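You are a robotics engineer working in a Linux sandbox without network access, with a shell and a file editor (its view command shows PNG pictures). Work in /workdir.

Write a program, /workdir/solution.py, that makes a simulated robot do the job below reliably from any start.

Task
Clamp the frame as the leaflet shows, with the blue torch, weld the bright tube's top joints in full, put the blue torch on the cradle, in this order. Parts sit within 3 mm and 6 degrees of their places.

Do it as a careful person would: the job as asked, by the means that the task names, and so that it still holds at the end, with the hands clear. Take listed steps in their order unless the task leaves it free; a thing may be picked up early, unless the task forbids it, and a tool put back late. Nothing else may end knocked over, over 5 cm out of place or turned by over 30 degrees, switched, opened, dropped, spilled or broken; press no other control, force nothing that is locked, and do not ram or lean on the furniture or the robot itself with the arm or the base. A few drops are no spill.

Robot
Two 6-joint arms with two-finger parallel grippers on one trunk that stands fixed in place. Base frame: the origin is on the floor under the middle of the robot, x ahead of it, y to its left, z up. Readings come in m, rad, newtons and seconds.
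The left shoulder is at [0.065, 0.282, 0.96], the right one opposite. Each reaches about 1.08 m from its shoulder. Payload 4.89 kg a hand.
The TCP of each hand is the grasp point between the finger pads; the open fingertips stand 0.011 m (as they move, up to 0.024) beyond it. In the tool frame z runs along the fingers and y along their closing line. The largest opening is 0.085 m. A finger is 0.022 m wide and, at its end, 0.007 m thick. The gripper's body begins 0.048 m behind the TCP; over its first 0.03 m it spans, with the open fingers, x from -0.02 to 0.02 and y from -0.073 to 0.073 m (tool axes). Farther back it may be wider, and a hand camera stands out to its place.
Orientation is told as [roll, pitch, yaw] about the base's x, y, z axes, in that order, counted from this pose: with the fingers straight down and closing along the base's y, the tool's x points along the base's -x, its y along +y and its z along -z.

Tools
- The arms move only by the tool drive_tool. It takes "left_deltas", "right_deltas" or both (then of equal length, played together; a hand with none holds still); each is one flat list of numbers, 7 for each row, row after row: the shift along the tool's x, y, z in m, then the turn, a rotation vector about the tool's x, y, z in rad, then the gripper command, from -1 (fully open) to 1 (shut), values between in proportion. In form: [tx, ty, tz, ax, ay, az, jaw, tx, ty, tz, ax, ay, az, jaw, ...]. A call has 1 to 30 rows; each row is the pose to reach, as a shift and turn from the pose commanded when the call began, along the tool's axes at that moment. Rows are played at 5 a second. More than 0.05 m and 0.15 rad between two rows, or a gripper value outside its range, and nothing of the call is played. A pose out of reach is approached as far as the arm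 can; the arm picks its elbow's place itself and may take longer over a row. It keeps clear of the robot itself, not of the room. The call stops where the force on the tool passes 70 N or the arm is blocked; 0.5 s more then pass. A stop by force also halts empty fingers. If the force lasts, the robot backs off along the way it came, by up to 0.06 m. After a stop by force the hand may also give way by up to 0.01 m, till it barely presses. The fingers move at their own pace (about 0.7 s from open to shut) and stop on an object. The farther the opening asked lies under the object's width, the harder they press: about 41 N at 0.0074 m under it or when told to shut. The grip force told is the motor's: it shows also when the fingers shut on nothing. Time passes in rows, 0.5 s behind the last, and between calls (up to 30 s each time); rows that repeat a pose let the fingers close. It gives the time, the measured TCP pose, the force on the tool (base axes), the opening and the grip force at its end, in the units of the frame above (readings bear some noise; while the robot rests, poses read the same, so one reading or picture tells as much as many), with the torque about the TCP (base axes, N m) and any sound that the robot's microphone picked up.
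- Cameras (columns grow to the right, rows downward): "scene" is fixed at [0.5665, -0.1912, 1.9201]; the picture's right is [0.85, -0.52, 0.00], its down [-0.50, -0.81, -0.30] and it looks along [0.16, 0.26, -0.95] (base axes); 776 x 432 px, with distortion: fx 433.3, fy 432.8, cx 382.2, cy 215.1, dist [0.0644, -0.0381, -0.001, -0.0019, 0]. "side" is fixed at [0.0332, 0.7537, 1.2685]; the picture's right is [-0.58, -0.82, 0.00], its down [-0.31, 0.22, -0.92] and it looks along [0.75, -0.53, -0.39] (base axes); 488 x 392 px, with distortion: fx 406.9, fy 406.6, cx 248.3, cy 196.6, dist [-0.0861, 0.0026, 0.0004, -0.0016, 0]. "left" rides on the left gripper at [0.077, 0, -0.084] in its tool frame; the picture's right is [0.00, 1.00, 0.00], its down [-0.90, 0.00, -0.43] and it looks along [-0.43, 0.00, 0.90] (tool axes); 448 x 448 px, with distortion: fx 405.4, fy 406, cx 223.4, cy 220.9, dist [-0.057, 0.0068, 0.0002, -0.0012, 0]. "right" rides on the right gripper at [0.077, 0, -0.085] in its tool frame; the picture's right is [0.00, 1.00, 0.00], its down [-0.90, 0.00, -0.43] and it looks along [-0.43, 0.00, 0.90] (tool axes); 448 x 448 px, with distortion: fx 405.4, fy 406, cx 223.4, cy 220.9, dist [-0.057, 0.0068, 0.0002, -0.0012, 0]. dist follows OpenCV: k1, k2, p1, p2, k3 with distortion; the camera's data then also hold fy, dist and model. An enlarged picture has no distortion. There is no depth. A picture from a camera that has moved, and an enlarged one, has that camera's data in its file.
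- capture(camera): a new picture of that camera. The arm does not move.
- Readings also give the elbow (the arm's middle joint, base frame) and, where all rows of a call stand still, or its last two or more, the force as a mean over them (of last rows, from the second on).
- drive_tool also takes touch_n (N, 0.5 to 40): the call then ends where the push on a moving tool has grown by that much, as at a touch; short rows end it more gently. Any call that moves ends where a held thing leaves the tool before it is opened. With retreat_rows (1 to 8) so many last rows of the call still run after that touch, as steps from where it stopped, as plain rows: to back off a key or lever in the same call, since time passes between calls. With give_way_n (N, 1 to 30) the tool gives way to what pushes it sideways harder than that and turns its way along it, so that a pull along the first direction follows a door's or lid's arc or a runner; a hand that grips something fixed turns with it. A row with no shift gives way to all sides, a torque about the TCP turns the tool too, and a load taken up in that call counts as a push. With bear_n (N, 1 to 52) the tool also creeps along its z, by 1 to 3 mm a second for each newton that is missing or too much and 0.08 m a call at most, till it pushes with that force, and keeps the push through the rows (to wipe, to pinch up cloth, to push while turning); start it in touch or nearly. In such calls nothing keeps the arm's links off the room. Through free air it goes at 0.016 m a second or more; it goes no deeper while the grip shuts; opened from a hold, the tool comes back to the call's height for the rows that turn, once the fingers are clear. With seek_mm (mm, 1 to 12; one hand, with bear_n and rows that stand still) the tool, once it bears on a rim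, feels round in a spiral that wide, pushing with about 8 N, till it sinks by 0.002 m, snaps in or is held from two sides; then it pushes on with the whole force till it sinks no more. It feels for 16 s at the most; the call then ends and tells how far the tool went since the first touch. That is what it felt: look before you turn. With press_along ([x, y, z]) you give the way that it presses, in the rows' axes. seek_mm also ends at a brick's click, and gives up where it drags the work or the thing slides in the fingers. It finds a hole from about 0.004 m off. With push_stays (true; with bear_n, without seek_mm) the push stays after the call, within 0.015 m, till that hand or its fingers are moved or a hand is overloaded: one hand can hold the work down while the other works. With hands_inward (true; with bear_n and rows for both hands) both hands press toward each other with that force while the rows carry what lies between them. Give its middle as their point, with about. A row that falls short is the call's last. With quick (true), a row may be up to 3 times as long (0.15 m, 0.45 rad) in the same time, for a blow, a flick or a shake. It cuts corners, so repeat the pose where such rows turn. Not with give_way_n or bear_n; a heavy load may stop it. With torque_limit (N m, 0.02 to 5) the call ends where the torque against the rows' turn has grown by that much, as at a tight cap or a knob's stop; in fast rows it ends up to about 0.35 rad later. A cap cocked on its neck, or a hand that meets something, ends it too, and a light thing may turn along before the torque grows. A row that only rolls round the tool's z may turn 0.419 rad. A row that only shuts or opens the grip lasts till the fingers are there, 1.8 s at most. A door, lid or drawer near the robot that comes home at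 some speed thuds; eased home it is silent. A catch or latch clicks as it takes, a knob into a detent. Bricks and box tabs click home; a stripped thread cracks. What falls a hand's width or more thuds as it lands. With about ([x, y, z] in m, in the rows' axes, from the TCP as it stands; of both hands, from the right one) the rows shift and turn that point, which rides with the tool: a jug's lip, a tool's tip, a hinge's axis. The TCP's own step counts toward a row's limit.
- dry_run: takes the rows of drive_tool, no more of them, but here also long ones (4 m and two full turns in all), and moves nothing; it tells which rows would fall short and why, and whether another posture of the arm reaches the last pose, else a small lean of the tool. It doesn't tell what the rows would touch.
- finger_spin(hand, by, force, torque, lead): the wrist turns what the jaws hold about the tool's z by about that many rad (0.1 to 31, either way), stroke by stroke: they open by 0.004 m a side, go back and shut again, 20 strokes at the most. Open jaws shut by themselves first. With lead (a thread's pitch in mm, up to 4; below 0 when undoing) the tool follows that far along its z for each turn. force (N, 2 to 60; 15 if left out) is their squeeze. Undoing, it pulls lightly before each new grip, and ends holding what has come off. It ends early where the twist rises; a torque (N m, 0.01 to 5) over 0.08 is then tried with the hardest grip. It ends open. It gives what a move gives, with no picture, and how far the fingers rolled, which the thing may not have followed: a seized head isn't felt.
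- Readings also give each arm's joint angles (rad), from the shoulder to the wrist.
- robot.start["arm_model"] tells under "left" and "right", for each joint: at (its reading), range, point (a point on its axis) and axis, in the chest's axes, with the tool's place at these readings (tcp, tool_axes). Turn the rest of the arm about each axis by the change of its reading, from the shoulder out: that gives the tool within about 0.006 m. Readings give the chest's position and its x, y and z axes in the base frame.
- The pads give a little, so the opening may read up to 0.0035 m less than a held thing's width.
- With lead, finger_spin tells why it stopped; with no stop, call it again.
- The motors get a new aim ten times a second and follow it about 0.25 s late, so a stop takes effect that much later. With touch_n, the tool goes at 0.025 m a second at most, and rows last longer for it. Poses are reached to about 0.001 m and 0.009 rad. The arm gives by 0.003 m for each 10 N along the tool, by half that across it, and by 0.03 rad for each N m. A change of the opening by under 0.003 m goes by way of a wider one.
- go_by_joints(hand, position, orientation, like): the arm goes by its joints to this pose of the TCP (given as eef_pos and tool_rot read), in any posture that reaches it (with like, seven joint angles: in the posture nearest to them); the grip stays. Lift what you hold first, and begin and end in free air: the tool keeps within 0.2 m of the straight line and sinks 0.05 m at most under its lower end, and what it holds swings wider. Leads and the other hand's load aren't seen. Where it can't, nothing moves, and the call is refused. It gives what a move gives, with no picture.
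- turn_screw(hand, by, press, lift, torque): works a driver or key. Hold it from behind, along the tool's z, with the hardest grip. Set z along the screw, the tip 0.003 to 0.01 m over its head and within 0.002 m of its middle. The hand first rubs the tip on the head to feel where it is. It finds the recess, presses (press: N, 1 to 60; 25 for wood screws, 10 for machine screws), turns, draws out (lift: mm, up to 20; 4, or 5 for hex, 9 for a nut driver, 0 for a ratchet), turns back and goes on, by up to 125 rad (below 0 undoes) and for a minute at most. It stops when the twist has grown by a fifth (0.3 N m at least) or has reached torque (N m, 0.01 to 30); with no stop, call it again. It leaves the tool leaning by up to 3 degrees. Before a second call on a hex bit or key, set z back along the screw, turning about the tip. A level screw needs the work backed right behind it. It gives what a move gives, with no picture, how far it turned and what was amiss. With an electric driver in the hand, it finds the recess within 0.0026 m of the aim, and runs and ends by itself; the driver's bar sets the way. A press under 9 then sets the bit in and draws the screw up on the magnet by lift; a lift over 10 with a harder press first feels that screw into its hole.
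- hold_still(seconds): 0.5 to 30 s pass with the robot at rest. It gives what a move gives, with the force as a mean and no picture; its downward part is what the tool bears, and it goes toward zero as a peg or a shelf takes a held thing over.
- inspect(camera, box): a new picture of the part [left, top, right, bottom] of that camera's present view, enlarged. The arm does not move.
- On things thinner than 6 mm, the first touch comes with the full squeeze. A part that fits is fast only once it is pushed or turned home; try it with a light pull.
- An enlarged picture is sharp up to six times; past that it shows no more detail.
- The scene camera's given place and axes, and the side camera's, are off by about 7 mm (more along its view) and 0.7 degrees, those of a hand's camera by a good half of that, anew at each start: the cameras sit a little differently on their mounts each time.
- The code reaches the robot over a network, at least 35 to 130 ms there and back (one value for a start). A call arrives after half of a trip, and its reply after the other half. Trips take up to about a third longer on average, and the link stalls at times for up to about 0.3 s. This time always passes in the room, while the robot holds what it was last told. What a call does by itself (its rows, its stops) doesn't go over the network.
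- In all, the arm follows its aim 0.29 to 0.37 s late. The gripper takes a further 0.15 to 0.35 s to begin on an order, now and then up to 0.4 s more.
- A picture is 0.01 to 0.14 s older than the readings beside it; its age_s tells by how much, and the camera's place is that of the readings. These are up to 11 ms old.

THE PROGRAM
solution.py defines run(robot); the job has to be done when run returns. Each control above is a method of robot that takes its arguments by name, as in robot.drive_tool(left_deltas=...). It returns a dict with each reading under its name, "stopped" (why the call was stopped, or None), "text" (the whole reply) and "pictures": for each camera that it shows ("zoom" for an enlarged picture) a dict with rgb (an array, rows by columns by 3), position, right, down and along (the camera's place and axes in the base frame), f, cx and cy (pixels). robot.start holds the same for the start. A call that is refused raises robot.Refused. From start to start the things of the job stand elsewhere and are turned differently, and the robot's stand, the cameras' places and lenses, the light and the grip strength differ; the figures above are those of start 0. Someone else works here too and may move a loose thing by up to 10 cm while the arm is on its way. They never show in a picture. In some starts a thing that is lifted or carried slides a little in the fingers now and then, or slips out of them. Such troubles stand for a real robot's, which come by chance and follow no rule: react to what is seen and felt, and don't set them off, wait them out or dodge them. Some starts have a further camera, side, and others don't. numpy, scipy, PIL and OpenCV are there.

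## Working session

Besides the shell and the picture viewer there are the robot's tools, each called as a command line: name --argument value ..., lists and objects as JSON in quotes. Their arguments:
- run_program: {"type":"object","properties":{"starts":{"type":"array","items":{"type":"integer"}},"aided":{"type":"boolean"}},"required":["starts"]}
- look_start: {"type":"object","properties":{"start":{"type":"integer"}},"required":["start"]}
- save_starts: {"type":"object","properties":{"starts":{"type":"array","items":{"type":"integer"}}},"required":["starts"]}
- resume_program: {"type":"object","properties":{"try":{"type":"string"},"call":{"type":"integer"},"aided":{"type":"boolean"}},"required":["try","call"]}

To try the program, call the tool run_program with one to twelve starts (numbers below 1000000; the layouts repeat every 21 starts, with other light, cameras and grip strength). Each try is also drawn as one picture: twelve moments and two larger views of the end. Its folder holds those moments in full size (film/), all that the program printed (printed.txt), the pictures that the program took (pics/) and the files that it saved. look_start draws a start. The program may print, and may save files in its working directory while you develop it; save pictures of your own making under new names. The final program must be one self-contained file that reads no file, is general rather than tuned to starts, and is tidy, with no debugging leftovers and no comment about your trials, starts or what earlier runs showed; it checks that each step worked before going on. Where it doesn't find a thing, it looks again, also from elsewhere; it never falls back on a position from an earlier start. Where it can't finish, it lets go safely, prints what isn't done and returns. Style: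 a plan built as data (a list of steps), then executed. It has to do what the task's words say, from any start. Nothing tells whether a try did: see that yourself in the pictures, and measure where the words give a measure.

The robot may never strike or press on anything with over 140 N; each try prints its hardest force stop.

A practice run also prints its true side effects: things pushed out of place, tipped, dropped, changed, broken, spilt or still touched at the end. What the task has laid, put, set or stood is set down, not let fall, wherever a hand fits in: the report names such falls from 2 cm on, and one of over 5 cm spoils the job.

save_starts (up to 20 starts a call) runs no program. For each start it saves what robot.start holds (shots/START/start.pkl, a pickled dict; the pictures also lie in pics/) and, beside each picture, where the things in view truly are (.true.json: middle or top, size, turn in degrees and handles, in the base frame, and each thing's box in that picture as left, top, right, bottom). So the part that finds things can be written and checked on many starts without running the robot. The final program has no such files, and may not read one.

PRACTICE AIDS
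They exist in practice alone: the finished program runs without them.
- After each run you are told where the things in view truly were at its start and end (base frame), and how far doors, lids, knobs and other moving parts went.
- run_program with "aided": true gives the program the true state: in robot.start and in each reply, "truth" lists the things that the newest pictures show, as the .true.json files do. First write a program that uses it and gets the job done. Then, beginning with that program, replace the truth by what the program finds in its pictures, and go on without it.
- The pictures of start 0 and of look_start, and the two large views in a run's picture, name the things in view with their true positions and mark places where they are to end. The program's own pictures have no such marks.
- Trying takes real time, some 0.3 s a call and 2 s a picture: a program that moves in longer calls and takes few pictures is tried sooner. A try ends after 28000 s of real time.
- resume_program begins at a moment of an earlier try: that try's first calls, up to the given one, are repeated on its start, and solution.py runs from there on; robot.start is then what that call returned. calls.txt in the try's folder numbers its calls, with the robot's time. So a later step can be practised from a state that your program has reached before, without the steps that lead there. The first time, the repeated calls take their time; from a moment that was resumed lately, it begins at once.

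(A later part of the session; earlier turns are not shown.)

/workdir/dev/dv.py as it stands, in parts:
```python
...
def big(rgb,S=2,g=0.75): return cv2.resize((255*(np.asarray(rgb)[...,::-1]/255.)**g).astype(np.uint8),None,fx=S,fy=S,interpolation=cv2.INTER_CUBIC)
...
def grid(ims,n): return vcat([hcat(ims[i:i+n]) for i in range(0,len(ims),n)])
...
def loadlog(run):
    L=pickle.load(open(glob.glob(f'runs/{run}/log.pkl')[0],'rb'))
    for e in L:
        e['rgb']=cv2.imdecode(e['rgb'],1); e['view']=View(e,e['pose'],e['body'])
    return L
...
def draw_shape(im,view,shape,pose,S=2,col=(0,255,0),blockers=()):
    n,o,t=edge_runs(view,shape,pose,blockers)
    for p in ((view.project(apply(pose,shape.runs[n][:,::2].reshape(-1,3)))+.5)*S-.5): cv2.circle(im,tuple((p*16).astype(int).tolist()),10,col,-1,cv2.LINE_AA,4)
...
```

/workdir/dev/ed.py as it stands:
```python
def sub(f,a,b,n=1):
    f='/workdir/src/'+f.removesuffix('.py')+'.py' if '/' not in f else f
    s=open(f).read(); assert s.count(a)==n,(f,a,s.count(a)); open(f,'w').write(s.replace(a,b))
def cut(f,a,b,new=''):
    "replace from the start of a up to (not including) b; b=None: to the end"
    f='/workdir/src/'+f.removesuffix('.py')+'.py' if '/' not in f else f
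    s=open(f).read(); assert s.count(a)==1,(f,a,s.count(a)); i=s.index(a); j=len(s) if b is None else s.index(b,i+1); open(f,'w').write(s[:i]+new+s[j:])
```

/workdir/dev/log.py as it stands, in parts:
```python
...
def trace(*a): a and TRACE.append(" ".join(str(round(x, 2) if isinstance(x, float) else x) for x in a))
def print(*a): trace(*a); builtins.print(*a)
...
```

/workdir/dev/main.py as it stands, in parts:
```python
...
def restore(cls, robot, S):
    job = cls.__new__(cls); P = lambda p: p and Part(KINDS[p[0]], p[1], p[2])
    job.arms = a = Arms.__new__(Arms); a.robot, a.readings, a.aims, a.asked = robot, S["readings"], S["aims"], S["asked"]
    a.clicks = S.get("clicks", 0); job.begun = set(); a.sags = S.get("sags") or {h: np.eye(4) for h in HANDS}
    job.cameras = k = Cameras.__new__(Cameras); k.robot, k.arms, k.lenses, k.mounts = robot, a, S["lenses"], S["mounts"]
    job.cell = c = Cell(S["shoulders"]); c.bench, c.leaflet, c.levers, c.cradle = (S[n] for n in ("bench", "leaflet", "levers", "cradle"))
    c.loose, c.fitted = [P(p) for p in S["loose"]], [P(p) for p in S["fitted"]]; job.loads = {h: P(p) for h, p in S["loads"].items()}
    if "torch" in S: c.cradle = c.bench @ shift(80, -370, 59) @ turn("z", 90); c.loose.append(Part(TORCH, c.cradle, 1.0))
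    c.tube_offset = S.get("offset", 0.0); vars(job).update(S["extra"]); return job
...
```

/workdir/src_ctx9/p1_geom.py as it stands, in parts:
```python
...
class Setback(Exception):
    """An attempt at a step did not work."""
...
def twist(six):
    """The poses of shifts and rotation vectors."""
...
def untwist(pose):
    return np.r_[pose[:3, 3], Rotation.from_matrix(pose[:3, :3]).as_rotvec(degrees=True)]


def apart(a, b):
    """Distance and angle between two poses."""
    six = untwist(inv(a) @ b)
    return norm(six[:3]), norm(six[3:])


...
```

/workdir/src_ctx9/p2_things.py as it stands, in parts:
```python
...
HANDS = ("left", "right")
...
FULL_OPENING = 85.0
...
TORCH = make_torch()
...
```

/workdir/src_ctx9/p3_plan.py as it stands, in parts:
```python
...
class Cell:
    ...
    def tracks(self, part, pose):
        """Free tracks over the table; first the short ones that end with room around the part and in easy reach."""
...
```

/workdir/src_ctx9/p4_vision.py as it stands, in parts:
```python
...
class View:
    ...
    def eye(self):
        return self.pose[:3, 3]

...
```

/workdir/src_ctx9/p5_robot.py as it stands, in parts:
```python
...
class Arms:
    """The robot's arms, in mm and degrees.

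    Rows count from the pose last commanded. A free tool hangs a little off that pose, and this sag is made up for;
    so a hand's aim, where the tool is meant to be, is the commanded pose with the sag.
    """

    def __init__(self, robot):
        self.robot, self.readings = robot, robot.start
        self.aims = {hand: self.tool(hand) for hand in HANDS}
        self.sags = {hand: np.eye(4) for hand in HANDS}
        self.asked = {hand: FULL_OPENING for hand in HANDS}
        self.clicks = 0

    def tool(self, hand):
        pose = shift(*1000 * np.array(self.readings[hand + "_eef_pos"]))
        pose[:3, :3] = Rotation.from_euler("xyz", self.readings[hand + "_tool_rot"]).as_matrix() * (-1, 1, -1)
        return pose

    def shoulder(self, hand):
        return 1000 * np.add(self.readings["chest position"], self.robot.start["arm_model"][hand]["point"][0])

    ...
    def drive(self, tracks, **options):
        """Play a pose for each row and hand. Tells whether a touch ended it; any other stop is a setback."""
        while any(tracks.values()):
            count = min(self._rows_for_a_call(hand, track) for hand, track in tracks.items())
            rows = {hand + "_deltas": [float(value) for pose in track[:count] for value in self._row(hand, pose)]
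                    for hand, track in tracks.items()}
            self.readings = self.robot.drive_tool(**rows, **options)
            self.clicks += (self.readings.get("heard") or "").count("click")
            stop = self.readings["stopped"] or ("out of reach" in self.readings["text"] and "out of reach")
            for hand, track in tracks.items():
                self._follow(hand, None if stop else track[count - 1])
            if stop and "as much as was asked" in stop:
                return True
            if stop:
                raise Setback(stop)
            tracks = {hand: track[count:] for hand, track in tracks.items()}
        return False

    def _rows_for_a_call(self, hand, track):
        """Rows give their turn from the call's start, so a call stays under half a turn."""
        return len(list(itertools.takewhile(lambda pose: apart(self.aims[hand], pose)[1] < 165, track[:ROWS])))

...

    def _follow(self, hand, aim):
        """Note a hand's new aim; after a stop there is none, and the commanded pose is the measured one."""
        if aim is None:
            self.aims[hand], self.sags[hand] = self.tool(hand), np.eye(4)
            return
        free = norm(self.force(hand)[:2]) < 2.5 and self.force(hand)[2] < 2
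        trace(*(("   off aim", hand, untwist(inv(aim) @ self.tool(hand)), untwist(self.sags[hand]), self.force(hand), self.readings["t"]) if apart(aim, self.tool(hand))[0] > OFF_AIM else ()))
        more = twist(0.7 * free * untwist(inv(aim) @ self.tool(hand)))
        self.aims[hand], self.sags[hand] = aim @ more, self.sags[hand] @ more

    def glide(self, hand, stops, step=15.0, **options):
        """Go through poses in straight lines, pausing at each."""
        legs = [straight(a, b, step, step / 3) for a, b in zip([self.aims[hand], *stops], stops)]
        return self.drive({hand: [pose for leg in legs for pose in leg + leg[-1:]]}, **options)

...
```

```bash
cd /workdir; cat dev/ed.py; python3 - <<'EOF'
exec(open('dev/ed.py').read())
f='src/p5_robot.py'
sub(f,'''    Rows count from the pose last commanded. A free tool hangs a little off that pose, and this sag is made up for;
    so a hand's aim, where the tool is meant to be, is the commanded pose with the sag.
    """

    def __init__(self, robot):
        self.robot, self.readings = robot, robot.start
        self.aims = {hand: self.tool(hand) for hand in HANDS}
        self.sags = {hand: np.eye(4) for hand in HANDS}
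        self.asked = {hand: FULL_OPENING for hand in HANDS}
        self.clicks = 0
''','''    Rows count from the pose last commanded. A loaded tool hangs a little off that pose, and this sag is made up for;
    so a hand's aim, where the tool is meant to be, is the commanded pose with the sag.
    """

    def __init__(self, robot):
        self.robot, self.readings = robot, robot.start
        self.asked = dict.fromkeys(HANDS, FULL_OPENING)
        self.paces = dict.fromkeys(HANDS, 0.0)      # the length of the latest rows that moved
        self.clicks = 0
        self._anchor()

    def _anchor(self):
        """At the start, and after any stop, both hands are commanded to where they are."""
        self.aims = {hand: self.tool(hand) for hand in HANDS}
        self.sags = {hand: np.eye(4) for hand in HANDS}
''')
sub(f,'''            for hand, track in tracks.items():
                self._follow(hand, None if stop else track[count - 1])
            if stop and "as much as was asked" in stop:
                return True
            if stop:
                raise Setback(stop)
''','''            if stop:
                self._anchor()
                if "as much as was asked" in stop:
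                    return True
                raise Setback(stop)
            for hand, track in tracks.items():
                self._follow(hand, track[:count])
''')
cut(f,'    def _follow(self','    def glide(self','''    def _follow(self, hand, track):
        """Note a hand's new aim. What a free tool is off it counts as sag, less so after a fast move, which scatters."""
        aim, force = track[-1], self.force(hand)
        steps = [step for a, b in zip([self.aims[hand], *track], track) if (step := norm(untwist(inv(a) @ b))) > 0.05]
        for step in steps:
            self.paces[hand] = (self.paces[hand] + step) / 2
        telling = bool(steps) and norm(force[:2]) < 2.5 and force[2] < 2
        shares = telling * np.repeat([0.5 / (1 + (self.paces[hand] / 8) ** 2), 0.6], 3)
        trace(*(("   off aim", hand, untwist(inv(aim) @ self.tool(hand)), untwist(self.sags[hand]), self.force(hand), round(self.paces[hand], 1), self.readings["t"]) if steps and apart(aim, self.tool(hand))[0] > 1.8 + self.paces[hand] / 10 else ()))
        more = twist(shares * untwist(inv(aim) @ self.tool(hand)))
        self.aims[hand], self.sags[hand] = aim @ more, self.sags[hand] @ more

''')
sub('dev/main.py','a.clicks = S.get("clicks", 0);','a.paces = dict.fromkeys(HANDS, 0.0); a.clicks = S.get("clicks", 0);')
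EOF
sed -n 1,80p src/p5_robot.py; grep -h "start \[\|  passed\|  nozzle\|  slid \|  load 2" runs/032_start{70,71,63}/trace.txt | cut -c1-170 | tail -70
```

```text
def sub(f,a,b,n=1):
    f='/workdir/src/'+f.removesuffix('.py')+'.py' if '/' not in f else f
    s=open(f).read(); assert s.count(a)==n,(f,a,s.count(a)); open(f,'w').write(s.replace(a,b))
def cut(f,a,b,new=''):
    "replace from the start of a up to (not including) b; b=None: to the end"
    f='/workdir/src/'+f.removesuffix('.py')+'.py' if '/' not in f else f
    s=open(f).read(); assert s.count(a)==1,(f,a,s.count(a)); i=s.index(a); j=len(s) if b is None else s.index(b,i+1); open(f,'w').write(s[:i]+new+s[j:])


# ------------------------------------------------------------------------------------------- robot

ROWS = 30      # the most that a call takes


class Arms:
    """The robot's arms, in mm and degrees.

    Rows count from the pose last commanded. A loaded tool hangs a little off that pose, and this sag is made up for;
    so a hand's aim, where the tool is meant to be, is the commanded pose with the sag.
    """

    def __init__(self, robot):
        self.robot, self.readings = robot, robot.start
        self.asked = dict.fromkeys(HANDS, FULL_OPENING)
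        self.paces = dict.fromkeys(HANDS, 0.0)      # the length of the latest rows that moved
        self.clicks = 0
        self._anchor()

    def _anchor(self):
        """At the start, and after any stop, both hands are commanded to where they are."""
        self.aims = {hand: self.tool(hand) for hand in HANDS}
        self.sags = {hand: np.eye(4) for hand in HANDS}

    def tool(self, hand):
        pose = shift(*1000 * np.array(self.readings[hand + "_eef_pos"]))
        pose[:3, :3] = Rotation.from_euler("xyz", self.readings[hand + "_tool_rot"]).as_matrix() * (-1, 1, -1)
        return pose

    def shoulder(self, hand):
        return 1000 * np.add(self.readings["chest position"], self.robot.start["arm_model"][hand]["point"][0])

    def force(self, hand):
        return np.array(self.readings[hand + "_ft_force"])

    def opening(self, hand):
        return 1000 * self.readings[hand + "_opening"]

    def drive(self, tracks, **options):
        """Play a pose for each row and hand. Tells whether a touch ended it; any other stop is a setback."""
        while any(tracks.values()):
            count = min(self._rows_for_a_call(hand, track) for hand, track in tracks.items())
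            rows = {hand + "_deltas": [float(value) for pose in track[:count] for value in self._row(hand, pose)]
                    for hand, track in tracks.items()}
            self.readings = self.robot.drive_tool(**rows, **options)
            self.clicks += (self.readings.get("heard") or "").count("click")
            stop = self.readings["stopped"] or ("out of reach" in self.readings["text"] and "out of reach")
            if stop:
                self._anchor()
                if "as much as was asked" in stop:
                    return True
                raise Setback(stop)
            for hand, track in tracks.items():
                self._follow(hand, track[:count])
            tracks = {hand: track[count:] for hand, track in tracks.items()}
        return False

    def _rows_for_a_call(self, hand, track):
        """Rows give their turn from the call's start, so a call stays under half a turn."""
        return len(list(itertools.takewhile(lambda pose: apart(self.aims[hand], pose)[1] < 165, track[:ROWS])))

    def _row(self, hand, pose):
        six = untwist(self.sags[hand] @ inv(self.aims[hand]) @ pose @ inv(self.sags[hand]))
        return *six[:3] / 1000, *np.radians(six[3:]), 1 - 2 * self.asked[hand] / FULL_OPENING

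    def _follow(self, hand, track):
        """Note a hand's new aim. What a free tool is off it counts as sag, less so after a fast move, which scatters."""
        aim, force = track[-1], self.force(hand)
        steps = [step for a, b in zip([self.aims[hand], *track], track) if (step := norm(untwist(inv(a) @ b))) > 0.05]
        for step in steps:
            self.paces[hand] = (self.paces[hand] + step) / 2
        telling = bool(steps) and norm(force[:2]) < 2.5 and force[2] < 2
        shares = telling * np.repeat([0.5 / (1 + (self.paces[hand] / 8) ** 2), 0.6], 3)
        trace(*(("   off aim", hand, untwist(inv(aim) @ self.tool(hand)), untwist(self.sags[hand]), self.force(hand), round(self.paces[hand], 1), self.readings["t"]) if steps and apart(aim, self.tool(hand))[0] > 1.8 + self.paces[hand] / 10 else ()))
        more = twist(shares * untwist(inv(aim) @ self.tool(hand)))
        self.aims[hand], self.sags[hand] = aim @ more, self.sags[hand] @ more

    def glide(self, hand, stops, step=15.0, **options):
  load 2 0.8 841 [-0.66 -0.58  0.17 -0.11 -0.22 -0.13] [0.06 0.05 0.07 0.24 0.22 0.15]
  load 2 0.8 827 [ 1.14  0.13 -0.57  0.32 -0.42 -0.15] [0.07 0.05 0.08 0.26 0.25 0.17]
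  load 2 0.75 770 [ 1.56  0.06 -1.82  0.57 -0.95 -0.23] [0.13 0.05 0.12 0.32 0.36 0.14]
  load 2 0.79 874 [-0.98 -0.58 -0.12 -0.82 -0.34 -0.48] [0.12 0.04 0.07 0.25 0.18 0.15]
  load 2 0.78 874 [-0.16  0.08  0.25  0.09 -0.1  -0.02] [0.12 0.04 0.07 0.25 0.18 0.15]
  load 2 0.59 629 [-1.67 -0.51  0.22 -0.76 -0.02 -0.64] [0.11 0.1  0.12 0.37 0.06 0.32]
  load 2 0.79 679 [ 0.03  0.4   0.55 -0.22 -0.23 -0.27] [0.11 0.1  0.11 0.63 0.09 0.08]
  load 2 0.79 649 [-0.35 -0.07  0.9   0.21  0.09 -0.09] [0.13 0.07 0.13 0.47 0.14 0.11]
  load 2 0.79 836 [ 2.09  0.4  -0.75  0.19 -0.97  0.08] [0.09 0.18 0.1  0.37 0.07 0.23]
  nozzle 2 0.73 [-0.51 -0.32 -0.03 -0.21  0.29 -0.02]
  slid -0.15
  start [-16.89   2.04  11.38] -15.2 [ 0.    0.    0.   -7.85 -7.85 89.75] [ 0.4 -0.4  1. ]
  passed 2 0.85
  load 2 0.83 745 [ 0.48 -0.17  0.52  0.18  0.46 -0.05] [0.1  0.15 0.12 0.31 0.07 0.22]
  nozzle 2 0.72 [ 0.   -0.8   0.09 -0.27  0.12 -0.05]
  slid -0.2
  start [-14.33  -0.88  11.01] -11.03 [ 0.    0.    0.   -7.85 -7.85 89.75] [-0.4  2.3  1.8]
  passed 4 0.15
  load 2 0.71 707 [ 0.26  0.22  0.87  0.31 -0.04 -0.47] [0.12 0.15 0.13 0.3  0.08 0.24]
  nozzle 2 0.67 [0.15 0.43 0.31 0.16 0.15 0.07]
  slid -0.05
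  start [-13.5   -5.23  11.83] -15.2 [ 0.  0.  0.  0.  0. 75.] [0.2 1.2 0.3]
  passed 6 0.8
  load 2 0.67 833 [-0.05 -0.14 -0.3  -0.05  0.77  0.39] [0.12 0.19 0.09 0.41 0.06 0.27]
  load 2 0.77 873 [-1.01  0.05  3.47 -0.35 -0.51 -0.24] [0.06 0.05 0.07 0.24 0.22 0.16]
  load 2 0.7 873 [-0.32 -0.18  3.56  0.22 -0.6  -0.05] [0.08 0.05 0.09 0.26 0.25 0.16]
  load 2 0.8 807 [ 2.19 -0.15 -1.3  -0.15 -0.2  -0.04] [0.07 0.05 0.08 0.26 0.22 0.16]
  load 2 0.83 818 [-0.17 -0.12  0.79 -0.09  0.33 -0.22] [0.07 0.05 0.07 0.23 0.19 0.16]
  load 2 0.82 639 [-0.27  0.03 -2.3  -0.27 -0.05 -0.22] [0.1  0.1  0.12 0.63 0.1  0.15]
  load 2 0.71 659 [ 0.37 -0.12 -1.59 -0.38 -0.21 -0.42] [0.12 0.1  0.13 0.66 0.13 0.1 ]
  load 2 0.7 668 [ 0.33 -0.03  0.34 -0.45  0.19 -0.19] [0.14 0.07 0.16 0.5  0.18 0.11]
  load 2 0.64 823 [ 0.92  0.09  1.76  0.64  0.54 -0.2 ] [0.09 0.15 0.12 0.17 0.08 0.22]
  nozzle 2 0.58 [ 0.04  2.17 -0.26  0.59 -0.01  0.36]
  slid 0.55
  start [-16.39  -0.6   10.45] -15.2 [ 0.    0.    0.    5.24 -6.82 74.87] [1.  0.8 2.7]
  passed 2 0.45
  load 2 0.75 795 [-0.99 -0.6   0.08 -0.58  2.54  0.04] [0.09 0.17 0.11 0.25 0.08 0.21]
  nozzle 2 0.81 [ 0.19  1.41 -0.44  0.23  0.08  0.22]
  slid -0.4
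  start [-14.79  -0.96  11.5 ] -14.58 [ 0.    0.    0.    5.24 -6.82 74.87] [0.5 1.1 0.7]
  passed 4 -0.4
  load 2 0.65 782 [-2.03  0.19  1.61 -0.46  4.57 -0.24] [0.1  0.17 0.14 0.23 0.09 0.2 ]
  nozzle 2 0.64 [ 0.53  1.22  0.64  0.17 -0.11  0.38]
  slid 0.1
  start [-15.17  -3.26  12.02] -15.2 [ 0.  0.  0.  0.  0. 60.] [-0.7  0.1 -0.2]
  passed 6 0.1
  load 2 0.54 884 [-1.98 -0.03  3.84 -0.08 -0.01  0.38] [0.09 0.17 0.09 0.27 0.06 0.18]
  load 2 0.75 840 [ 0.89 -0.33  0.77  0.51 -1.28 -0.05] [0.09 0.05 0.07 0.23 0.21 0.17]
  load 2 0.7 840 [-0.05  0.06 -0.37  0.24 -0.01  0.16] [0.09 0.05 0.08 0.25 0.25 0.17]
  load 2 0.59 841 [-0.34 -0.64  0.46 -0.2   0.27 -0.36] [0.08 0.06 0.09 0.28 0.25 0.18]
  load 2 0.76 834 [ 1.05  0.2   0.09 -0.43 -0.28  0.03] [0.06 0.05 0.09 0.27 0.25 0.17]
  load 2 0.78 796 [ 1.06 -0.75 -0.85 -1.31  0.1  -0.19] [0.07 0.05 0.08 0.25 0.22 0.16]
  load 2 0.79 769 [-0.82 -0.39 -0.99 -0.02  0.38 -0.13] [0.08 0.05 0.08 0.25 0.2  0.16]
  load 2 0.66 589 [ 0.58 -0.29  0.29 -0.34  0.34 -0.41] [0.11 0.11 0.13 0.65 0.11 0.11]
  load 2 0.68 679 [ 1.43 -0.49 -1.7  -0.1  -0.37 -0.45] [0.12 0.11 0.13 0.67 0.12 0.12]
  load 2 0.78 563 [-0.   -0.23 -0.39  0.06 -0.08 -0.11] [0.08 0.11 0.12 0.58 0.13 0.13]
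  load 2 0.58 702 [ 2.8  -0.15 -1.34  0.13  0.66 -0.7 ] [0.12 0.16 0.17 0.18 0.1  0.23]
  nozzle 2 0.74 [-0.24  2.08 -0.24  0.3   0.15  0.58]
  slid 0.2
  start [-16.89   0.    12.13] -15.2 [ 0.    0.    0.    4.19 -7.25 59.9 ] [-0.5  0.   0.7]
  passed 2 -0.05
  load 2 0.66 660 [-0.61 -0.07 -0.14 -0.19  0.54 -0.02] [0.12 0.16 0.16 0.21 0.1  0.23]
  nozzle 2 0.76 [ 0.01  1.82 -0.64  0.17  0.04  0.64]
  slid -0.1
  start [-15.64  -3.37  12.11] -15.2 [ 0.  0.  0.  0.  0. 60.] [ 0.8  0.  -0.4]
  passed 4 -0.15
  load 2 0.56 653 [ 0.33  0.06 -0.08  0.31 -0.24  0.53] [0.11 0.18 0.13 0.29 0.08 0.22]
```

```bash
cd /workdir; sed -n 380,490p src/p3_plan.py; sed -n 95,174p src/p2_things.py
```

```text
                boxes = hand_boxes(opening)
                tools = track @ shift(*(0 if opening else PUSH_GAP) * unit(track[-1, :3, 3])) @ tool
                if min(self.room(hand, tools, boxes, obstacles).min(), self.room(hand, [tool], boxes, around)[0]) < 1:
                    continue
                if not any(np.isfinite(self.grasp_costs(taker, part, end, PICK_PLAYS[:1])[0]).any() for taker in HANDS):
                    break
                way_in = self.way_out(hand, tool, boxes, around)
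                if way_in and self.next_transfer(part, end, goal):
                    return hand, opening, way_in[::-1] + [tool], list(tools), end
                vain += 1
                if way_in:
                    break
            if vain > 12:
                break
        return None

    def lever_way(self, side):
        """A hand, its grasp of a lever and its way in, such that the lever's whole swing is free; or None."""
        lean, boxes, options = self.levers[side], hand_boxes(LEVER_OPENING), []
        for hand in HANDS:
            costs = 3 * np.abs(LEVER_GRASPS[:, 0, 1]) + 2 * (SIDE[hand] != side)
            for passing in np.linspace(LEVER_SHUT - 2, lean, 7):
                self.levers[side] = passing
                tools = self.bench @ lever_pose(side, passing) @ LEVER_GRASPS
                room = self.room(hand, tools, boxes, self.obstacles(), 10)
                costs += np.where(room > 3, 1 + tools[:, 2, 2] + np.abs(self.posture(hand, tools).roll) / 900 - room / 50, np.inf)
            options += [(cost, hand, grasp, tool) for cost, grasp, tool in zip(costs, LEVER_GRASPS, tools) if cost < np.inf]
        for _, hand, grasp, tool in sorted(options, key=lambda option: option[0]):
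            way = self.way_out(hand, tool, boxes, self.obstacles())
            if way:
                return hand, grasp, way[::-1] + [tool]
        return None

    def torch_over(self, side, stance, x, height):
        """The torch's pose with its nozzle at a height over a joint, x along it from its middle.

        Toward the ends the way bends onto the beam, so that the wire stays on metal past the tube's edges.
        """
        aside = np.interp(abs(x), (10, 15), (0.8 * self.tube_offset, side * 2.2))
        return self.bench @ joint_frame(side) @ shift(x, aside) @ stance @ shift(z=height) @ inv(WIRE)

    def presses(self, hand, torches, obstacles):
        """Tool poses, in the torch's frame, with the shut fingertips on the trigger; and their costs."""
        tools = inv(torches[0]) @ OUTLOOKS
        tools = tools[tools[:, 2, 2] < -0.6]
        tips = np.array([(x, y, fingertip(0)) for x in (-11, 11) for y in (-7, 7)]) @ tools[:, :3, :3].transpose(0, 2, 1)
        lowest = tips[..., 2].min(1, keepdims=True)
        weights = np.exp((lowest - tips[..., 2]) / 3)[..., None]
        tools[:, :3, 3] = TRIGGER - np.c_[(weights * tips[..., :2]).sum(1) / weights.sum(1), lowest]
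        boxes = hand_boxes(0)
        room = np.min([self.room(hand, torch @ shift(z=height) @ tools, boxes, obstacles, 10)
                       for torch in torches for height in (-6, 25)], axis=0)
        free = (room > 8) & (clearance(shift(z=-5.5) @ tools[:, None] @ boxes, TORCH.boxes[[0, 2, 3]]) > 1)
        costs = 3 * (1 + tools[:, 2, 2]) - room / 8 + (self.posture(hand, torches[0] @ tools).roll / 200) ** 2
        return tools, np.where(free, costs, np.inf)

    def weld_way(self, hand, load, side, but=None):
        """For a hand with the torch in it: a cost, how the nozzle stands over a joint and how the other hand clicks."""
        boxes, obstacles = np.concatenate([hand_boxes(TORCH.widths[0]), load @ TORCH.boxes]), self.obstacles(but)
        best = (np.inf, None, None)
        for extra, stance in STANCES:
            torches = np.array([self.torch_over(side, stance, x, height) for x in (-18, 18) for height in (STANDOFF, AIMING_HEIGHT)])
            tools = torches @ inv(load)
            if extra - 2 < best[0] and self.room(hand, tools, boxes, obstacles, 10).min() > 5:
                holder = np.concatenate([tools[0] @ boxes[:HAND_BOXES], self.posture(hand, tools[0]).boxes()])
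                presses, costs = self.presses(OTHER[hand], torches[:1], np.concatenate([obstacles, holder]))
                costs += np.where(self.posture(OTHER[hand], torches[:, None] @ presses).possible(10).all(0), extra, np.inf)
                best = min(best, (costs.min(), stance, presses[costs.argmin()]), key=lambda option: option[0])
        return best

    def torch_transfer(self, torch):
        """The best way to take the torch so that both joints can be welded, or None."""
        options, sources = [], {skew: TORCH.rocked(torch.pose, skew) for skew in SQUARE + SLIGHT}
        for hand in HANDS:
            costs = np.array([self.grasp_costs(hand, torch, source, PICK_PLAYS[:1])[0] + 2 * TORCH.skew_costs(skew) + TORCH.costs
                              for skew, source in sources.items()])
            for grasp, width, cost, source in zip(TORCH.grasps, TORCH.widths, costs.min(0), np.array([*sources.values()])[costs.argmin(0)]):
                for side in (-1, 1):
                    cost += self.weld_way(hand, inv(grasp), side, torch)[0] if cost < np.inf else 0
                if cost < np.inf:
                    options.append(Transfer(cost, hand, grasp, width, width + PICK_PLAYS[0], torch.pose, source, source))
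        return next((transfer for transfer in sorted(options, key=lambda option: option.cost) if self.pick_ways(torch, transfer)), None)

    def viewpoints(self, hand, mount, points, distances, boxes, obstacles, blockers):
        """Tool poses from which the hand's camera has the points in its middle, and a cost for each."""
        target = points.mean(0)
        cameras = np.tile(OUTLOOKS @ mount, (len(distances), 1, 1))
        tools, ranges = np.tile(OUTLOOKS, (len(distances), 1, 1)), np.repeat(distances, len(OUTLOOKS))
        tools[:, :3, 3] = target - ranges[:, None] * cameras[:, :3, 2] - cameras[:, :3, 3]
        free = self.room(hand, tools, boxes, obstacles, 8) > 15
        tools, ranges = tools[free], ranges[free]
        covered = np.array([hidden(eye, points, blockers).mean() for eye in (tools @ mount)[:, :3, 3]])
        return tools, 8 * covered + 2 * (1 + tools[:, 2, 2]) + (self.posture(hand, tools).roll / 200) ** 2 + ranges / 150


OUTLOOKS = np.array([turn("z", toward) @ turn("y", lean) @ turn("z", yaw - toward) @ turn("x", 180)
                     for lean, toward in [(0, 0), *itertools.product((15, 30, 45, 60), range(0, 360, 30))]
                     for yaw in range(0, 360, 30)])
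STANCES = sorted(((abs(yaw - 90) / 30 + abs(tilt) / 8 + abs(roll) / 5, turn("z", yaw) @ turn("y", tilt) @ turn("x", roll))
                  for yaw in range(15, 121, 15) for tilt, roll in ((0, 0), (-8, 0), (8, 0), (-15, 0), (15, 0), (0, -10), (0, 10))),
                 key=lambda option: option[0])
STANDOFF, AIMING_HEIGHT = 12.5, 42.0      # of the nozzle over a joint
PICK_PLAYS, RELEASE_PLAY = (16.0, 9.0, 6.0), 6.0      # by how much the fingers stand wider than a part
HOVER, PUSH_GAP, REGRASP_COST = 32.0, 13.0, 2.5
    return Kind(name, Shape([prism(0, -length / 2, length / 2, rounded(24.7, 24.7, 3.3))], [GREY], 53, 2.0),
                [box(-length / 2, length / 2, -12.5, 12.5, -12.5, 12.5)], grasps,
                [shift(z=12.5)], symmetries, entry)


NEST, BEAM, TUBE = make_nest(), make_bar("beam", 190, 18), make_bar("tube", 123, 27)
NEST_PINS = [cone((x, 0, 0), (x, 0, -11), 4.9, 4.9) for x in (-12.5, 12.5)]

# The fixture and its surroundings, in the bench frame.
TABLE_Z, TABLE_FRONT = -32.0, -225.0
HOLES = np.array([(x, y, 0) for x in (-87.5, -62.5, 62.5, 87.5) for y in (-75, -25, 25, 75)], float)
TUBE_X, TOP_FACE_Z = 25.0, 31.0
TABLE = box(TABLE_FRONT, 600, -750, 750, -80, TABLE_Z)
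PLATE = box(-112, 112, -170, 170, TABLE_Z, 0)
RACK = box(-191, -147, -175, 175, TABLE_Z, -20)
EARTH_LEAD = [(142, -115, 2), (190, -115, -22), (245, -190, -26), (265, -260, -26), (330, -295, 0)]
FITTINGS = np.array(
    [box(x - 7, x + 7, y - 7, y + 7, 0, 6) for x in (-91, 91) for y in (-147, 147)]
    + [box(TUBE_X - 18, TUBE_X + 18, y - 6, y + 6, 0, 20) for y in (-40, 40)]
    + [box(92, 144, -127, -103, -2, 10)] + [rod(a, b, 8) for a, b in zip(EARTH_LEAD, EARTH_LEAD[1:])])
BACKDROP = np.array([box(280, 500, -240, 60, TABLE_Z, 200), box(290, 600, -490, -240, TABLE_Z, 260)])
LEAFLET_WIDTH = 420.0
LEAFLET = np.array([turn("y", 27) @ box(-6, 200, -LEAFLET_WIDTH / 2 - 30, LEAFLET_WIDTH / 2 + 30, -5, 340)])
TORCH_LEAD = np.array([box(55, 130, -700, -500, TABLE_Z, 75), box(130, 360, -720, -370, TABLE_Z, 40)])

# A toggle clamp. A lever's frame has its origin in the pivot and z along the handle.
CLAMP_X, LEVER_OPEN, LEVER_SHUT = -28.0, 62.0, 2.0      # the lever's lean from upright
LEVER_HANDLE, LEVER_OPENING = np.array([0, 0, 94.0]), 40.0
LEVER_GRASPS = np.array([shift(z=102) @ turn("z", closing) @ turn("y", 180 + tilt)
                         for closing in range(0, 360, 90) for tilt in range(-60, 61, 15)])


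def lever_pose(side, lean):
    return shift(CLAMP_X, side * 149, 27) @ turn("z", 90 - 90 * side) @ turn("x", -lean)


def clamp_boxes(side, lean):
    """Boxes of a clamp in the bench frame; the lever's handle comes last."""
    mount = shift(CLAMP_X) @ turn("z", 90 - 90 * side)
    lowered = 80 * (LEVER_OPEN - lean) / (LEVER_OPEN - LEVER_SHUT)
    arm = mount @ shift(0, 127, 53) @ turn("x", 10 + lowered)
    return np.array([mount @ box(-22, 22, 113, 164, 0, 10), mount @ box(-14, 14, 117, 161, 0, 35),
                     mount @ box(-12, 12, 117, 137, 35, 63), arm @ box(-9, 9, -8, 8, 0, 70),
                     arm @ box(-8, 8, -24, 26, 44, 60), lever_pose(side, lean) @ box(-13, 13, -20, 9, 0, 62),
                     lever_pose(side, lean) @ box(-7, 7, -10, 10, 62, 119)])


# The torch. Its frame lies on the handle's axis, with x toward the nozzle and z toward the trigger.
NOZZLE = shift(148.5, 0, -62.2) @ turn("y", -35)        # at the nozzle's tip, with z up its axis
WIRE = NOZZLE @ shift(0.8)
TRIGGER = np.array([30.0, 0, 26])       # the middle of its top
CRADLE = np.array([box(-106, 65, -30, 30, -91, -85)]       # in the frame of the torch that lies on it
                  + [box(x - 6, x + 6, -half, half, low, high) for x in (39, -80)
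                     for half, low, high in ((24, -85, -18), (31, -18, 11))])


def make_torch():
    handle = np.concatenate([prism(0, x, x, rounded(size, size, size / 3.1, 4))
                             for x, size in ((-94.3, 25.5), (-86.5, 32.3), (45, 32.3), (54.8, 22))])
    trigger = np.concatenate([prism(2, z, z, np.add(rounded(29.1 - less, 16 - less, 3), (TRIGGER[0], 0)))
                              for z, less in ((17, 5.4), (19.7, 0), (25.2, 0), (26.7, 3))])
    nozzle = apply(NOZZLE, np.concatenate([cone((0, 0, 0), (0, 0, 16), 5.6, 8.2, 16), cone((0, 0, 16), (0, 0, 42), 8.2, 8.2, 16)]))
    bend = [(54, 0, 0), (92, 0, 0), (111, 0, -10), apply(NOZZLE, (0, 0, 42))]
    plain = [cone(a, b, 6, 6) for a, b in zip(bend, bend[1:])] + [cone((-137, 0, 0), (-94, 0, 0), 7, 11)]
    boxes = [box(-95, 55, -16.5, 16.5, -16.5, 16.5), box(15, 45, -8, 8, 16.5, 26), box(-137, -95, -11, 11, -11, 11),
             box(55, 103, -6, 6, -6, 6), NOZZLE @ box(-8, 8, -8, 8, 0, 72)]
    grasps = [grasp for x in (-10, -20, -30, -40) for grasp in pinches(34.0, (x, 0, 0), np.eye(4), (13,), -x / 20)
              if grasp[0][0, 2] > 0.1 and grasp[0][2, 2] < -0.6]       # from behind, which leaves the trigger free
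    return Kind("torch", Shape([handle, trigger, nozzle, *plain], [BLUE, RED, COPPER], 120), boxes, grasps, [], [np.eye(4)], 32)


TORCH = make_torch()
HANDLE_MIDDLE, CRADLE_HEIGHT = np.array([-20.0, 0, 0]), TABLE_Z + 91
NOZZLE_CORNERS = apply(NOZZLE @ box(-8, 8, -8, 8, 0, 42), CORNERS)
JOINT_Y, JOINT_HALF = 62.0, 12.5


def joint_frame(side):
    """The middle of one of the tube's top joints in the bench frame, with x along it."""
    return shift(TUBE_X, side * JOINT_Y, TOP_FACE_Z)
```

```bash
cd /workdir; for s in 63 64 65 66 67 68 69 70 71 73 82 83; do echo "== $s"; sed -n '/== 11/,$p' runs/032_start$s/trace.txt | grep -h "joints\|start \[\|  nozzle\|  load \|bead" | cut -c1-100 | sed 's/\] \[0\.[0-9].*/]/' | tr -s ' ' | paste -sd'|' | cut -c1-900; done
```

```text
== 63
== 11 find the joints call 267 view 97 t 583 real 1043| joints 0.33 [ 0.72 0.24 0.19 1.05 -2.03 0.86]| joints 0.82 [ 1.56 0.8 1.13 -0.03 0.29 0.28]| load 2 0.58 702 [ 2.8 -0.15 -1.34 0.13 0.66 -0.7 ]| nozzle 2 0.74 [-0.24 2.08 -0.24 0.3 0.15 0.58]| start [-16.89 0. 12.13] -15.2 [ 0. 0. 0. 4.19 -7.25 59.9 ] [-0.5 0. 0.7]| bead 1 ([], np.False_) 113| load 2 0.66 660 [-0.61 -0.07 -0.14 -0.19 0.54 -0.02]| nozzle 2 0.76 [ 0.01 1.82 -0.64 0.17 0.04 0.64]| start [-15.64 -3.37 12.11] -15.2 [ 0. 0. 0. 0. 0. 60.] [ 0.8 0. -0.4]| bead -1 ([], np.False_) 121| load 2 0.56 653 [ 0.33 0.06 -0.08 0.31 -0.24 0.53]
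== 64
== 11 find the joints call 263 view 95 t 613 real 1108| joints 0.84 [ 0.48 -0.64 -0.08 0.99 -1.68 0.37]| load 2 0.7 754 [-1.54 -0.35 -1.78 -0.25 0.12 -0.32]| nozzle 2 0.74 [-0.26 0.71 0.25 0.01 0.21 0.24]| start [-16.45 -0.77 12.23] -15.2 [ 0. 0. 0. 5.24 -6.82 74.87] [ 0. 0.8 -0.2]| bead 1 ([], np.False_) 109| load 2 0.72 751 [-0.96 0.45 1.32 -0.21 0.45 -0.06]| nozzle 2 0.72 [-0.36 -0.03 0.57 -0.16 0.33 0.39]| start [-14.53 -3.83 11.67] -15.2 [ 0. 0. 0. 0. 0. 75.]| bead -1 ([], np.False_) 117| load 2 0.62 720 [-0.06 -0.07 -0.25 -0.14 0.02 0.32]
== 65
== 11 find the joints call 309 view 111 t 693 real 1338| joints 0.88 [-0.41 -0.64 0.19 0.72 -1.14 0.01]| load 2 0.76 796 [ 2.26 0.1 3.62 -0.77 -0.85 -0.23]| nozzle 2 0.79 [-0.54 4.34 -0.36 1.8 0.26 -0.32]| start [-15.7 -1.91 11.11] -15.2 [ 0. 0. 0. 9.81 -12.79 74.55] [-0.2 0.1 0.9]| bead 1 ([], np.False_) 125| load 2 0.7 723 [ 0.5 -0.26 -0.44 0.24 -0.45 0.11]| nozzle 2 0.62 [-0.09 3.33 -0.73 1.56 0.4 -0.32]| start [-16.88 -4.59 11.29] -15.2 [ 0. 0. 0. -7.03 -9.16 104.7 ] [-1.3 1.4 1.2]| bead -1 ([], np.False_) 133| load 2 0.66 881 [ 1.68 0.05 0.22 0.11 -0.57 0.01]
== 66
== 11 find the joints call 288 view 99 t 690 real 1277| joints 0.78 [0.4 0.74 0.03 2.08 0.6 0.11]| load 2 0.67 654 [ 0.76 0.38 -0.73 0.95 -0.41 -0.3 ]| nozzle 2 0.72 [-0.13 -1.16 -0.12 -0.37 0.11 -0.19]| start [-16.51 1.04 11.41] -15.2 [ 0. 0. 0. -7.85 -7.85 89.75] [-1. 0.4 0.6]| bead 1 ([], np.False_) 113| load 2 0.67 612 [ 0.32 -0.14 0.44 -0.02 -0.3 -0.15]| nozzle 2 0.69 [ 0.08 -0.2 -0.04 0.1 0.09 -0.26]| start [-15.91 -2.76 12.04] -15.2 [ 0. 0. 0. 0. 0. 75.]| bead -1 ([], np.False_) 121| load 2 0.64 756 [ 0. -0.04 -0.48 -0.19 0.47 0.07]
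== 67
== 11 find the joints call 328 view 116 t 811 real 1533| joints 0.84 [-0.25 -0.24 0.16 0.73 -1.01 0. ]| load 2 0.84 708 [ 1.61 -0.13 0.71 0.7 -0.42 0.19]| nozzle 2 0.83 [-0. -1.22 0.73 -0.16 -0.25 -0.39]| start [-14.85 -0.65 10.77] -15.2 [ 0. 0. 0. 5.24 -6.82 74.87]| bead 1 ([], np.False_) 130| load 2 0.8 660 [-1.16 0.48 -0.35 0.55 0.13 -0.55]| nozzle 2 0.67 [ 0.03 -1.1 0.46 -0.43 -0.08 -0.07]| start [-15.27 -3.41 11.34] -15.2 [ 0. 0. 0. 0. 0. 75.] [-0.4 0.3 -0.5]| bead -1 ([], np.False_) 139| load 2 0.74 695 [-0.28 -0.07 0.22 -0.13 0.25 -0.02]
== 68
== 11 find the joints call 257 view 93 t 588 real 1067| joints 0.91 [ 0.29 -0.4 0.01 -1.22 0.2 0.03]| load 2 0.75 774 [ 0.08 0.13 1.39 0.22 0.56 -0.59]| nozzle 2 0.68 [-0.42 1.64 0.32 0.29 0.17 0.51]| start [-14.58 -1.46 10.94] -15.2 [ 0. 0. 0. 5.24 -6.82 74.87] [0. 0.3 1.3]| bead 1 ([], np.False_) 107| load 2 0.78 755 [-0.58 0.34 0.85 -0.23 0.42 -0.24]| nozzle 2 0.65 [ 0.36 1.32 0.48 0.2 -0.08 0.68]| start [-15.53 -4.08 11.42] -15.2 [ 0. 0. 0. 0. 0. 75.]| bead -1 ([], np.False_) 115| load 2 0.63 742 [ 0.23 0.05 -0.78 -0.01 -0.52 0.05]
== 69
== 11 find the joints call 326 view 110 t 723 real 1405| joints 0.95 [ 0.68 -0.24 0.21 0.89 0.31 -0.24]| load 2 0.81 743 [-0.19 -0.44 1.43 -0.14 3.66 -0.22]| nozzle 2 0.77 [-0.47 1.09 0.57 0.12 0.39 0.22]| start [-16.5 -0.95 11.4 ] -15.2 [ 0. 0. 0. 4.19 -7.25 59.9 ]| bead 1 ([], np.False_) 124| load 2 0.8 772 [-1.05 -0.24 1.05 -0.17 0.46 0.27]| nozzle 2 0.78 [-0.23 1.26 0.24 0.23 0.24 0.23]| start [-15.47 -2.39 13.23] -15.2 [ 0. 0. 0. 0. 0. 60.] [-0.2 1.6 0.1]| bead -1 ([], np.False_) 132| load 2 0.6 847 [0.37 0.34 0.11 0.6 0.1 0.62]
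== 70
== 11 find the joints call 272 view 95 t 650 real 1227| joints 0.97 [ 0.13 -0.48 0.07 0.6 -0.59 0.1 ]| load 2 0.79 836 [ 2.09 0.4 -0.75 0.19 -0.97 0.08]| nozzle 2 0.73 [-0.51 -0.32 -0.03 -0.21 0.29 -0.02]| start [-16.89 2.04 11.38] -15.2 [ 0. 0. 0. -7.85 -7.85 89.75] [ 0.4 -0.4 1. ]| bead 1 ([(np.float64(-8.5), np.float64(-4.25))], np.False_) 109| load 2 0.83 745 [ 0.48 -0.17 0.52 0.18 0.46 -0.05]| nozzle 2 0.72 [ 0. -0.8 0.09 -0.27 0.12 -0.05]| start [-14.33 -0.88 11.01] -11.03 [ 0. 0. 0. -7.85 -7.85 89.75] [-0.4 2.3 1.8]| bead 1 ([], np.False_) 117| load 2 0.71 707 [ 0.26 0.22 0.87 0.31 -0.04 -0.47]| nozzle 2 0.67 [0.15 0.43 0.31 0.16 0.15 0.07]| start [-13.5 -5.23 11.83] -15.2 [ 0. 0. 0. 0. 0. 75.]| bead -1 ([], np.False_) 125| load 2 0.67 833 [-0.05 -0.14 -0.3 -0.05 0.77 0.39]
== 71
== 11 find the joints call 255 view 93 t 606 real 1146| joints 0.88 [ 0.52 -0.43 0.12 0.71 -0.47 0.09]| load 2 0.64 823 [ 0.92 0.09 1.76 0.64 0.54 -0.2 ]| nozzle 2 0.58 [ 0.04 2.17 -0.26 0.59 -0.01 0.36]| start [-16.39 -0.6 10.45] -15.2 [ 0. 0. 0. 5.24 -6.82 74.87] [1. 0.8 2.7]| bead 1 ([(np.float64(-11.75), np.float64(11.75))], np.False_) 107| load 2 0.75 795 [-0.99 -0.6 0.08 -0.58 2.54 0.04]| nozzle 2 0.81 [ 0.19 1.41 -0.44 0.23 0.08 0.22]| start [-14.79 -0.96 11.5 ] -14.58 [ 0. 0. 0. 5.24 -6.82 74.87]| bead 1 ([], np.False_) 115| load 2 0.65 782 [-2.03 0.19 1.61 -0.46 4.57 -0.24]| nozzle 2 0.64 [ 0.53 1.22 0.64 0.17 -0.11 0.38]| start [-15.17 -3.26 12.02] -15.2 [ 0. 0. 0. 0. 0. 60.] [-0.7 0.1 -0.2]| bead -1 ([], np.False_) 123| load 2 0.54 884 [-1.98 -0.03 3.84 -0.08 -0.01 0.38]
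== 73
== 11 find the joints call 340 view 123 t 774 real 1498| joints 0.9 [ 0.95 -0.47 0.1 1.1 -0.42 0.22]| load 2 0.8 738 [-0.09 -0.23 0.24 -0.46 0.2 -0.33]| nozzle 2 0.72 [-0.32 -0.14 0.22 -0.31 0.21 0.36]| start [-16.53 -0.98 10.96] -15.2 [ 0. 0. 0. 4.19 -7.25 59.9 ] [-0.7 -0.1 0.7]| bead 1 ([], np.False_) 137| load 2 0.83 750 [-2.17 -0.07 1.14 0.05 5.18 -0.01]| nozzle 2 0.76 [ 0.12 0.53 -0.11 -0.07 -0.09 0.43]| start [-15.39 -7.4 9.94] -15.2 [ 0. 0. 0. 11.77 -11.77 89.44] [-0.2 0.8 1.5]| bead -1 ([], np.False_) 145| load 2 0.65 819 [ 0.44 -0.01 -1.72 0.06 -0.61 0.35]
== 82
== 11 find the joints call 291 view 102 t 667 real 1239| joints 0.91 [-0.24 0.28 0.1 2.23 0.04 -0.58]| load 2 0.71 685 [-0.83 0.19 -0.18 0.67 -0.02 -0.4 ]| nozzle 2 0.78 [-0.05 0.79 -0.21 0.32 0.02 -0.09]| start [-17.02 -0.81 11.39] -15.2 [ 0. 0. 0. 5.24 -6.82 74.87] [-0.8 2.3 1.2]| bead 1 ([], np.False_) 116| load 2 0.66 669 [ 0.92 -0.22 -0.49 0.33 -0.21 -0.38]| nozzle 2 0.72 [ 0.67 0.54 -0.46 0.17 0.15 0.2 ]| start [-15.63 -3.61 11.77] -15.2 [ 0. 0. 0. 0. 0. 75.] [-0.6 1.5 0.3]| bead -1 ([], np.False_) 124| load 2 0.61 727 [ 0.28 0.21 0.06 -0.02 0.21 0.3 ]
== 83
== 11 find the joints call 448 view 157 t 1108 real 2426| joints 0.78 [ 1.1 0.71 0.16 2.99 0.09 -0.07]| load 2 0.74 771 [ 1.05 0.32 2.09 0.23 -0.42 -0.14]| nozzle 2 0.73 [-0.33 0.15 -0.11 -0.08 0.4 0.16]| start [-15.67 -0.41 12.13] -15.2 [ 0. 0. 0. 5.24 -6.82 74.87] [-0.7 -0.5 0.9]| bead 1 ([], np.False_) 171| load 2 0.76 728 [ 1.08 0.29 -0.28 0.16 -0.74 -0.07]| nozzle 2 0.66 [ 0.13 0.55 -0.08 0.08 0.2 0.09]| start [-15.12 -4.19 12.27] -15.2 [ 0. 0. 0. 0. 0. 75.] [-0.4 1.1 0.6]| bead -1 ([], np.False_) 179| load 2 0.68 872 [ 0.71 -0.26 0.15 -0.39 -0.12 0.42]
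```

```bash
cd /workdir; cat dev/t_show.py; sed -n '/== 12/,/== 14/p' runs/032_start71/trace.txt | grep -v "off aim" | cut -c1-170; python3 - <<'EOF'
exec(open('dev/dv.py').read())
L=loadlog('032_start71')
for n in range(96,116): print(n,L[n]['tag'],L[n]['camera'],L[n]['t'],L[n]['rgb'].shape, {h:l and untwist(l[1]) for h,l in L[n]['loads'].items() if l})
EOF
grep -n "def turn_in_pads" -A28 src/p4_vision.py
```

```text
"usage: t_show.py run n,n,n [cols] [scale]"
exec(open('dev/dv.py').read())
L=loadlog(sys.argv[1]); ims=[]; S=float(sys.argv[4]) if len(sys.argv)>4 else 1
for n in eval('['+sys.argv[2]+']'):
    e=L[n]; im=big(e['rgb'],S,.75)
    for h,l in e['loads'].items():
        if l and len(sys.argv)<6: draw_shape(im,e['view'],KINDS[l[0]].shape,e['tools'][h]@l[1],S)
    cv2.putText(im,f"{n%len(L)} {e['camera']} t={e['t']}",(4,16),0,.5,(0,255,255),1); ims.append(im)
cv2.imwrite('m1.png',grid(ims,int(sys.argv[3]) if len(sys.argv)>3 else 4))
== 12 take the torch   call 256 view 94 t 606 real 1149
   unmoved torch 0.89 546 [-0.37  0.18 -0.02 -0.1   0.52 -0.17]
   examine torch 0.72 942 [-0.53  0.26 -0.48 -0.1   0.11  0.08] [  79.33 -370.44   58.51]
  torch transfer right 1.3 [-27.35   0.     8.75 169.14   0.    61.56] [-0. -0.  0. -0.  0.  0.]
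  grip 33.9 [ 0.2 -0.3  0.5] [-0.22, 0.01, -0.03] [-0.85  0.05 -2.09 -0.52 -0.41  0.02]
== 13 weld the left joint   call 270 view 100 t 652 real 1259
  load 2 0.64 823 [ 0.92  0.09  1.76  0.64  0.54 -0.2 ] [0.09 0.15 0.12 0.17 0.08 0.22]
  nozzle 2 0.58 [ 0.04  2.17 -0.26  0.59 -0.01  0.36]
  slid 0.55
  start [-16.39  -0.6   10.45] -15.2 [ 0.    0.    0.    5.24 -6.82 74.87] [1.  0.8 2.7]
   [drive_tool t=692.3] heard: click, click
  passed 2 0.45
  bead 1 ([(np.float64(-11.75), np.float64(11.75))], np.False_) 107
  load 2 0.75 795 [-0.99 -0.6   0.08 -0.58  2.54  0.04] [0.09 0.17 0.11 0.25 0.08 0.21]
  nozzle 2 0.81 [ 0.19  1.41 -0.44  0.23  0.08  0.22]
  slid -0.4
  start [-14.79  -0.96  11.5 ] -14.58 [ 0.    0.    0.    5.24 -6.82 74.87] [0.5 1.1 0.7]
   [drive_tool t=749.8] heard: click, click
  passed 4 -0.4
  bead 1 ([], np.False_) 115
== 14 weld the right joint   call 317 view 116 t 764 real 1628
96 take the torch scene 605.8 (436, 776, 3) {}
97 take the torch right 610.6 (448, 448, 3) {}
98 take the torch right 613.9 (448, 448, 3) {}
99 take the torch right 643.6 (448, 448, 3) {}
100 weld the left joint right 656.4 (448, 448, 3) {'right': array([  15.3,    0. ,   24.3, -169.1,   -0. ,  -61.6])}
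101 weld the left joint right 656.4 (448, 448, 3) {'right': array([  15.3,    0. ,   24.3, -169.1,   -0. ,  -61.6])}
102 weld the left joint left 660.7 (448, 448, 3) {'right': array([  15.3,    0. ,   24.3, -169.1,   -0. ,  -61.6])}
103 weld the left joint left 660.7 (448, 448, 3) {'right': array([ 16.5,  -0. ,  25.9, 169.4,   0. ,  60.8])}
104 weld the left joint left 666.7 (448, 448, 3) {'right': array([ 16.5,  -0. ,  25.9, 169.4,   0. ,  60.8])}
105 weld the left joint right 683.4 (448, 448, 3) {'right': array([  16.5,   -0.2,   26.2, -169. ,    0.8,  -60.6])}
106 weld the left joint right 692.3 (448, 448, 3) {'right': array([  16.5,   -0.2,   26.2, -169. ,    0.8,  -60.6])}
107 weld the left joint left 706.5 (448, 448, 3) {'right': array([  16.5,   -0.2,   26.2, -169. ,    0.8,  -60.6])}
108 weld the left joint right 715.0 (448, 448, 3) {'right': array([  16.5,   -0.2,   26.2, -169. ,    0.8,  -60.6])}
109 weld the left joint right 715.0 (448, 448, 3) {'right': array([  16.5,   -0.2,   26.2, -169. ,    0.8,  -60.6])}
110 weld the left joint left 718.9 (448, 448, 3) {'right': array([  16.5,   -0.2,   26.2, -169. ,    0.8,  -60.6])}
111 weld the left joint left 718.9 (448, 448, 3) {'right': array([ 16.6,  -0. ,  25.5, 170.7,   0. ,  57. ])}
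112 weld the left joint left 723.5 (448, 448, 3) {'right': array([ 16.6,  -0. ,  25.5, 170.7,   0. ,  57. ])}
113 weld the left joint right 741.1 (448, 448, 3) {'right': array([  17. ,   -0.5,   25.9, -170.6,    0.4,  -57. ])}
114 weld the left joint right 749.8 (448, 448, 3) {'right': array([  17. ,   -0.5,   25.9, -170.6,    0.4,  -57. ])}
115 weld the left joint left 763.9 (448, 448, 3) {'right': array([  17. ,   -0.5,   25.9, -170.6,    0.4,  -57. ])}
257:def turn_in_pads(earlier, view, shape, tool, held):
258-    """By how much a held thing has turned about the pads' closing line between two pictures of its hand's camera."""
259-    then = copy.copy(view)
260-    then.image = earlier.image
261-    middles, outward, after, strengths, lengths, tinted = match_edges(view, shape, tool @ held, (), 3)
262-    _, _, before, earlier_strengths, _, _ = match_edges(then, shape, tool @ held, (), 3)
263-    levers = np.radians(cross(middles - tool[:3, 3], outward) @ tool[:3, 1])
264-    weights = lengths * tinted * np.abs(levers) * np.minimum(strengths, earlier_strengths) ** 2
265-    angles = np.arange(-8, 8, 0.05)
266-    return angles[(np.abs(angles[:, None] - (after - before) / levers) @ weights + 0.01 * np.abs(angles)).argmin()]
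267-
268-
269-# Nests are found by their colour and outline.
270-
271-def yellowest(chart, masked):
272-    """The middle of the chart's fullest yellow patch of a nest's size, and how much of it is yellow."""
273-    yellow = (tint(chart.image, YELLOW) > VIVID) & (chart.image[..., 1] > 35) & chart.free(masked)
274-    _, share, _, cell = cv2.minMaxLoc(blur(yellow.astype(np.float32), 13 / chart.pitch))
275-    return chart.point(cell), share
276-
277-
278-class NestMap:
279-    """A view's surroundings of a point at one cell a mm: 1 where yellow, -1 where not, 0 where unknown."""
280-    HALF = 64
281-
282-    def __init__(self, view, point, blockers, yellow):
283-        self.view, self.scale, self.middle = view, view.pixel_size(point), view.project(point)
284-        cells = np.stack(np.meshgrid(*[np.arange(-self.HALF, self.HALF + 1)] * 2), axis=-1)
285-        pixels = self.middle + cells / self.scale
```

```bash
cd /workdir; python3 - <<'EOF'
exec(open('dev/dv.py').read())
L=loadlog('032_start71'); ims=[]
held=L[105]['loads']['right'][1]
for n in (100,102,103,104,105,106,107,108):
    e=L[n]; im=big(e['rgb'],1,.75)
    draw_shape(im,e['view'],TORCH.shape,e['tools']['right']@held,1)
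    cv2.putText(im,f"{n} {e['camera']} t={e['t']}",(4,16),0,.5,(0,255,255),1); ims.append(im)
cv2.imwrite('m1.png',grid(ims,4))
EOF
```

```text
(no output)
```

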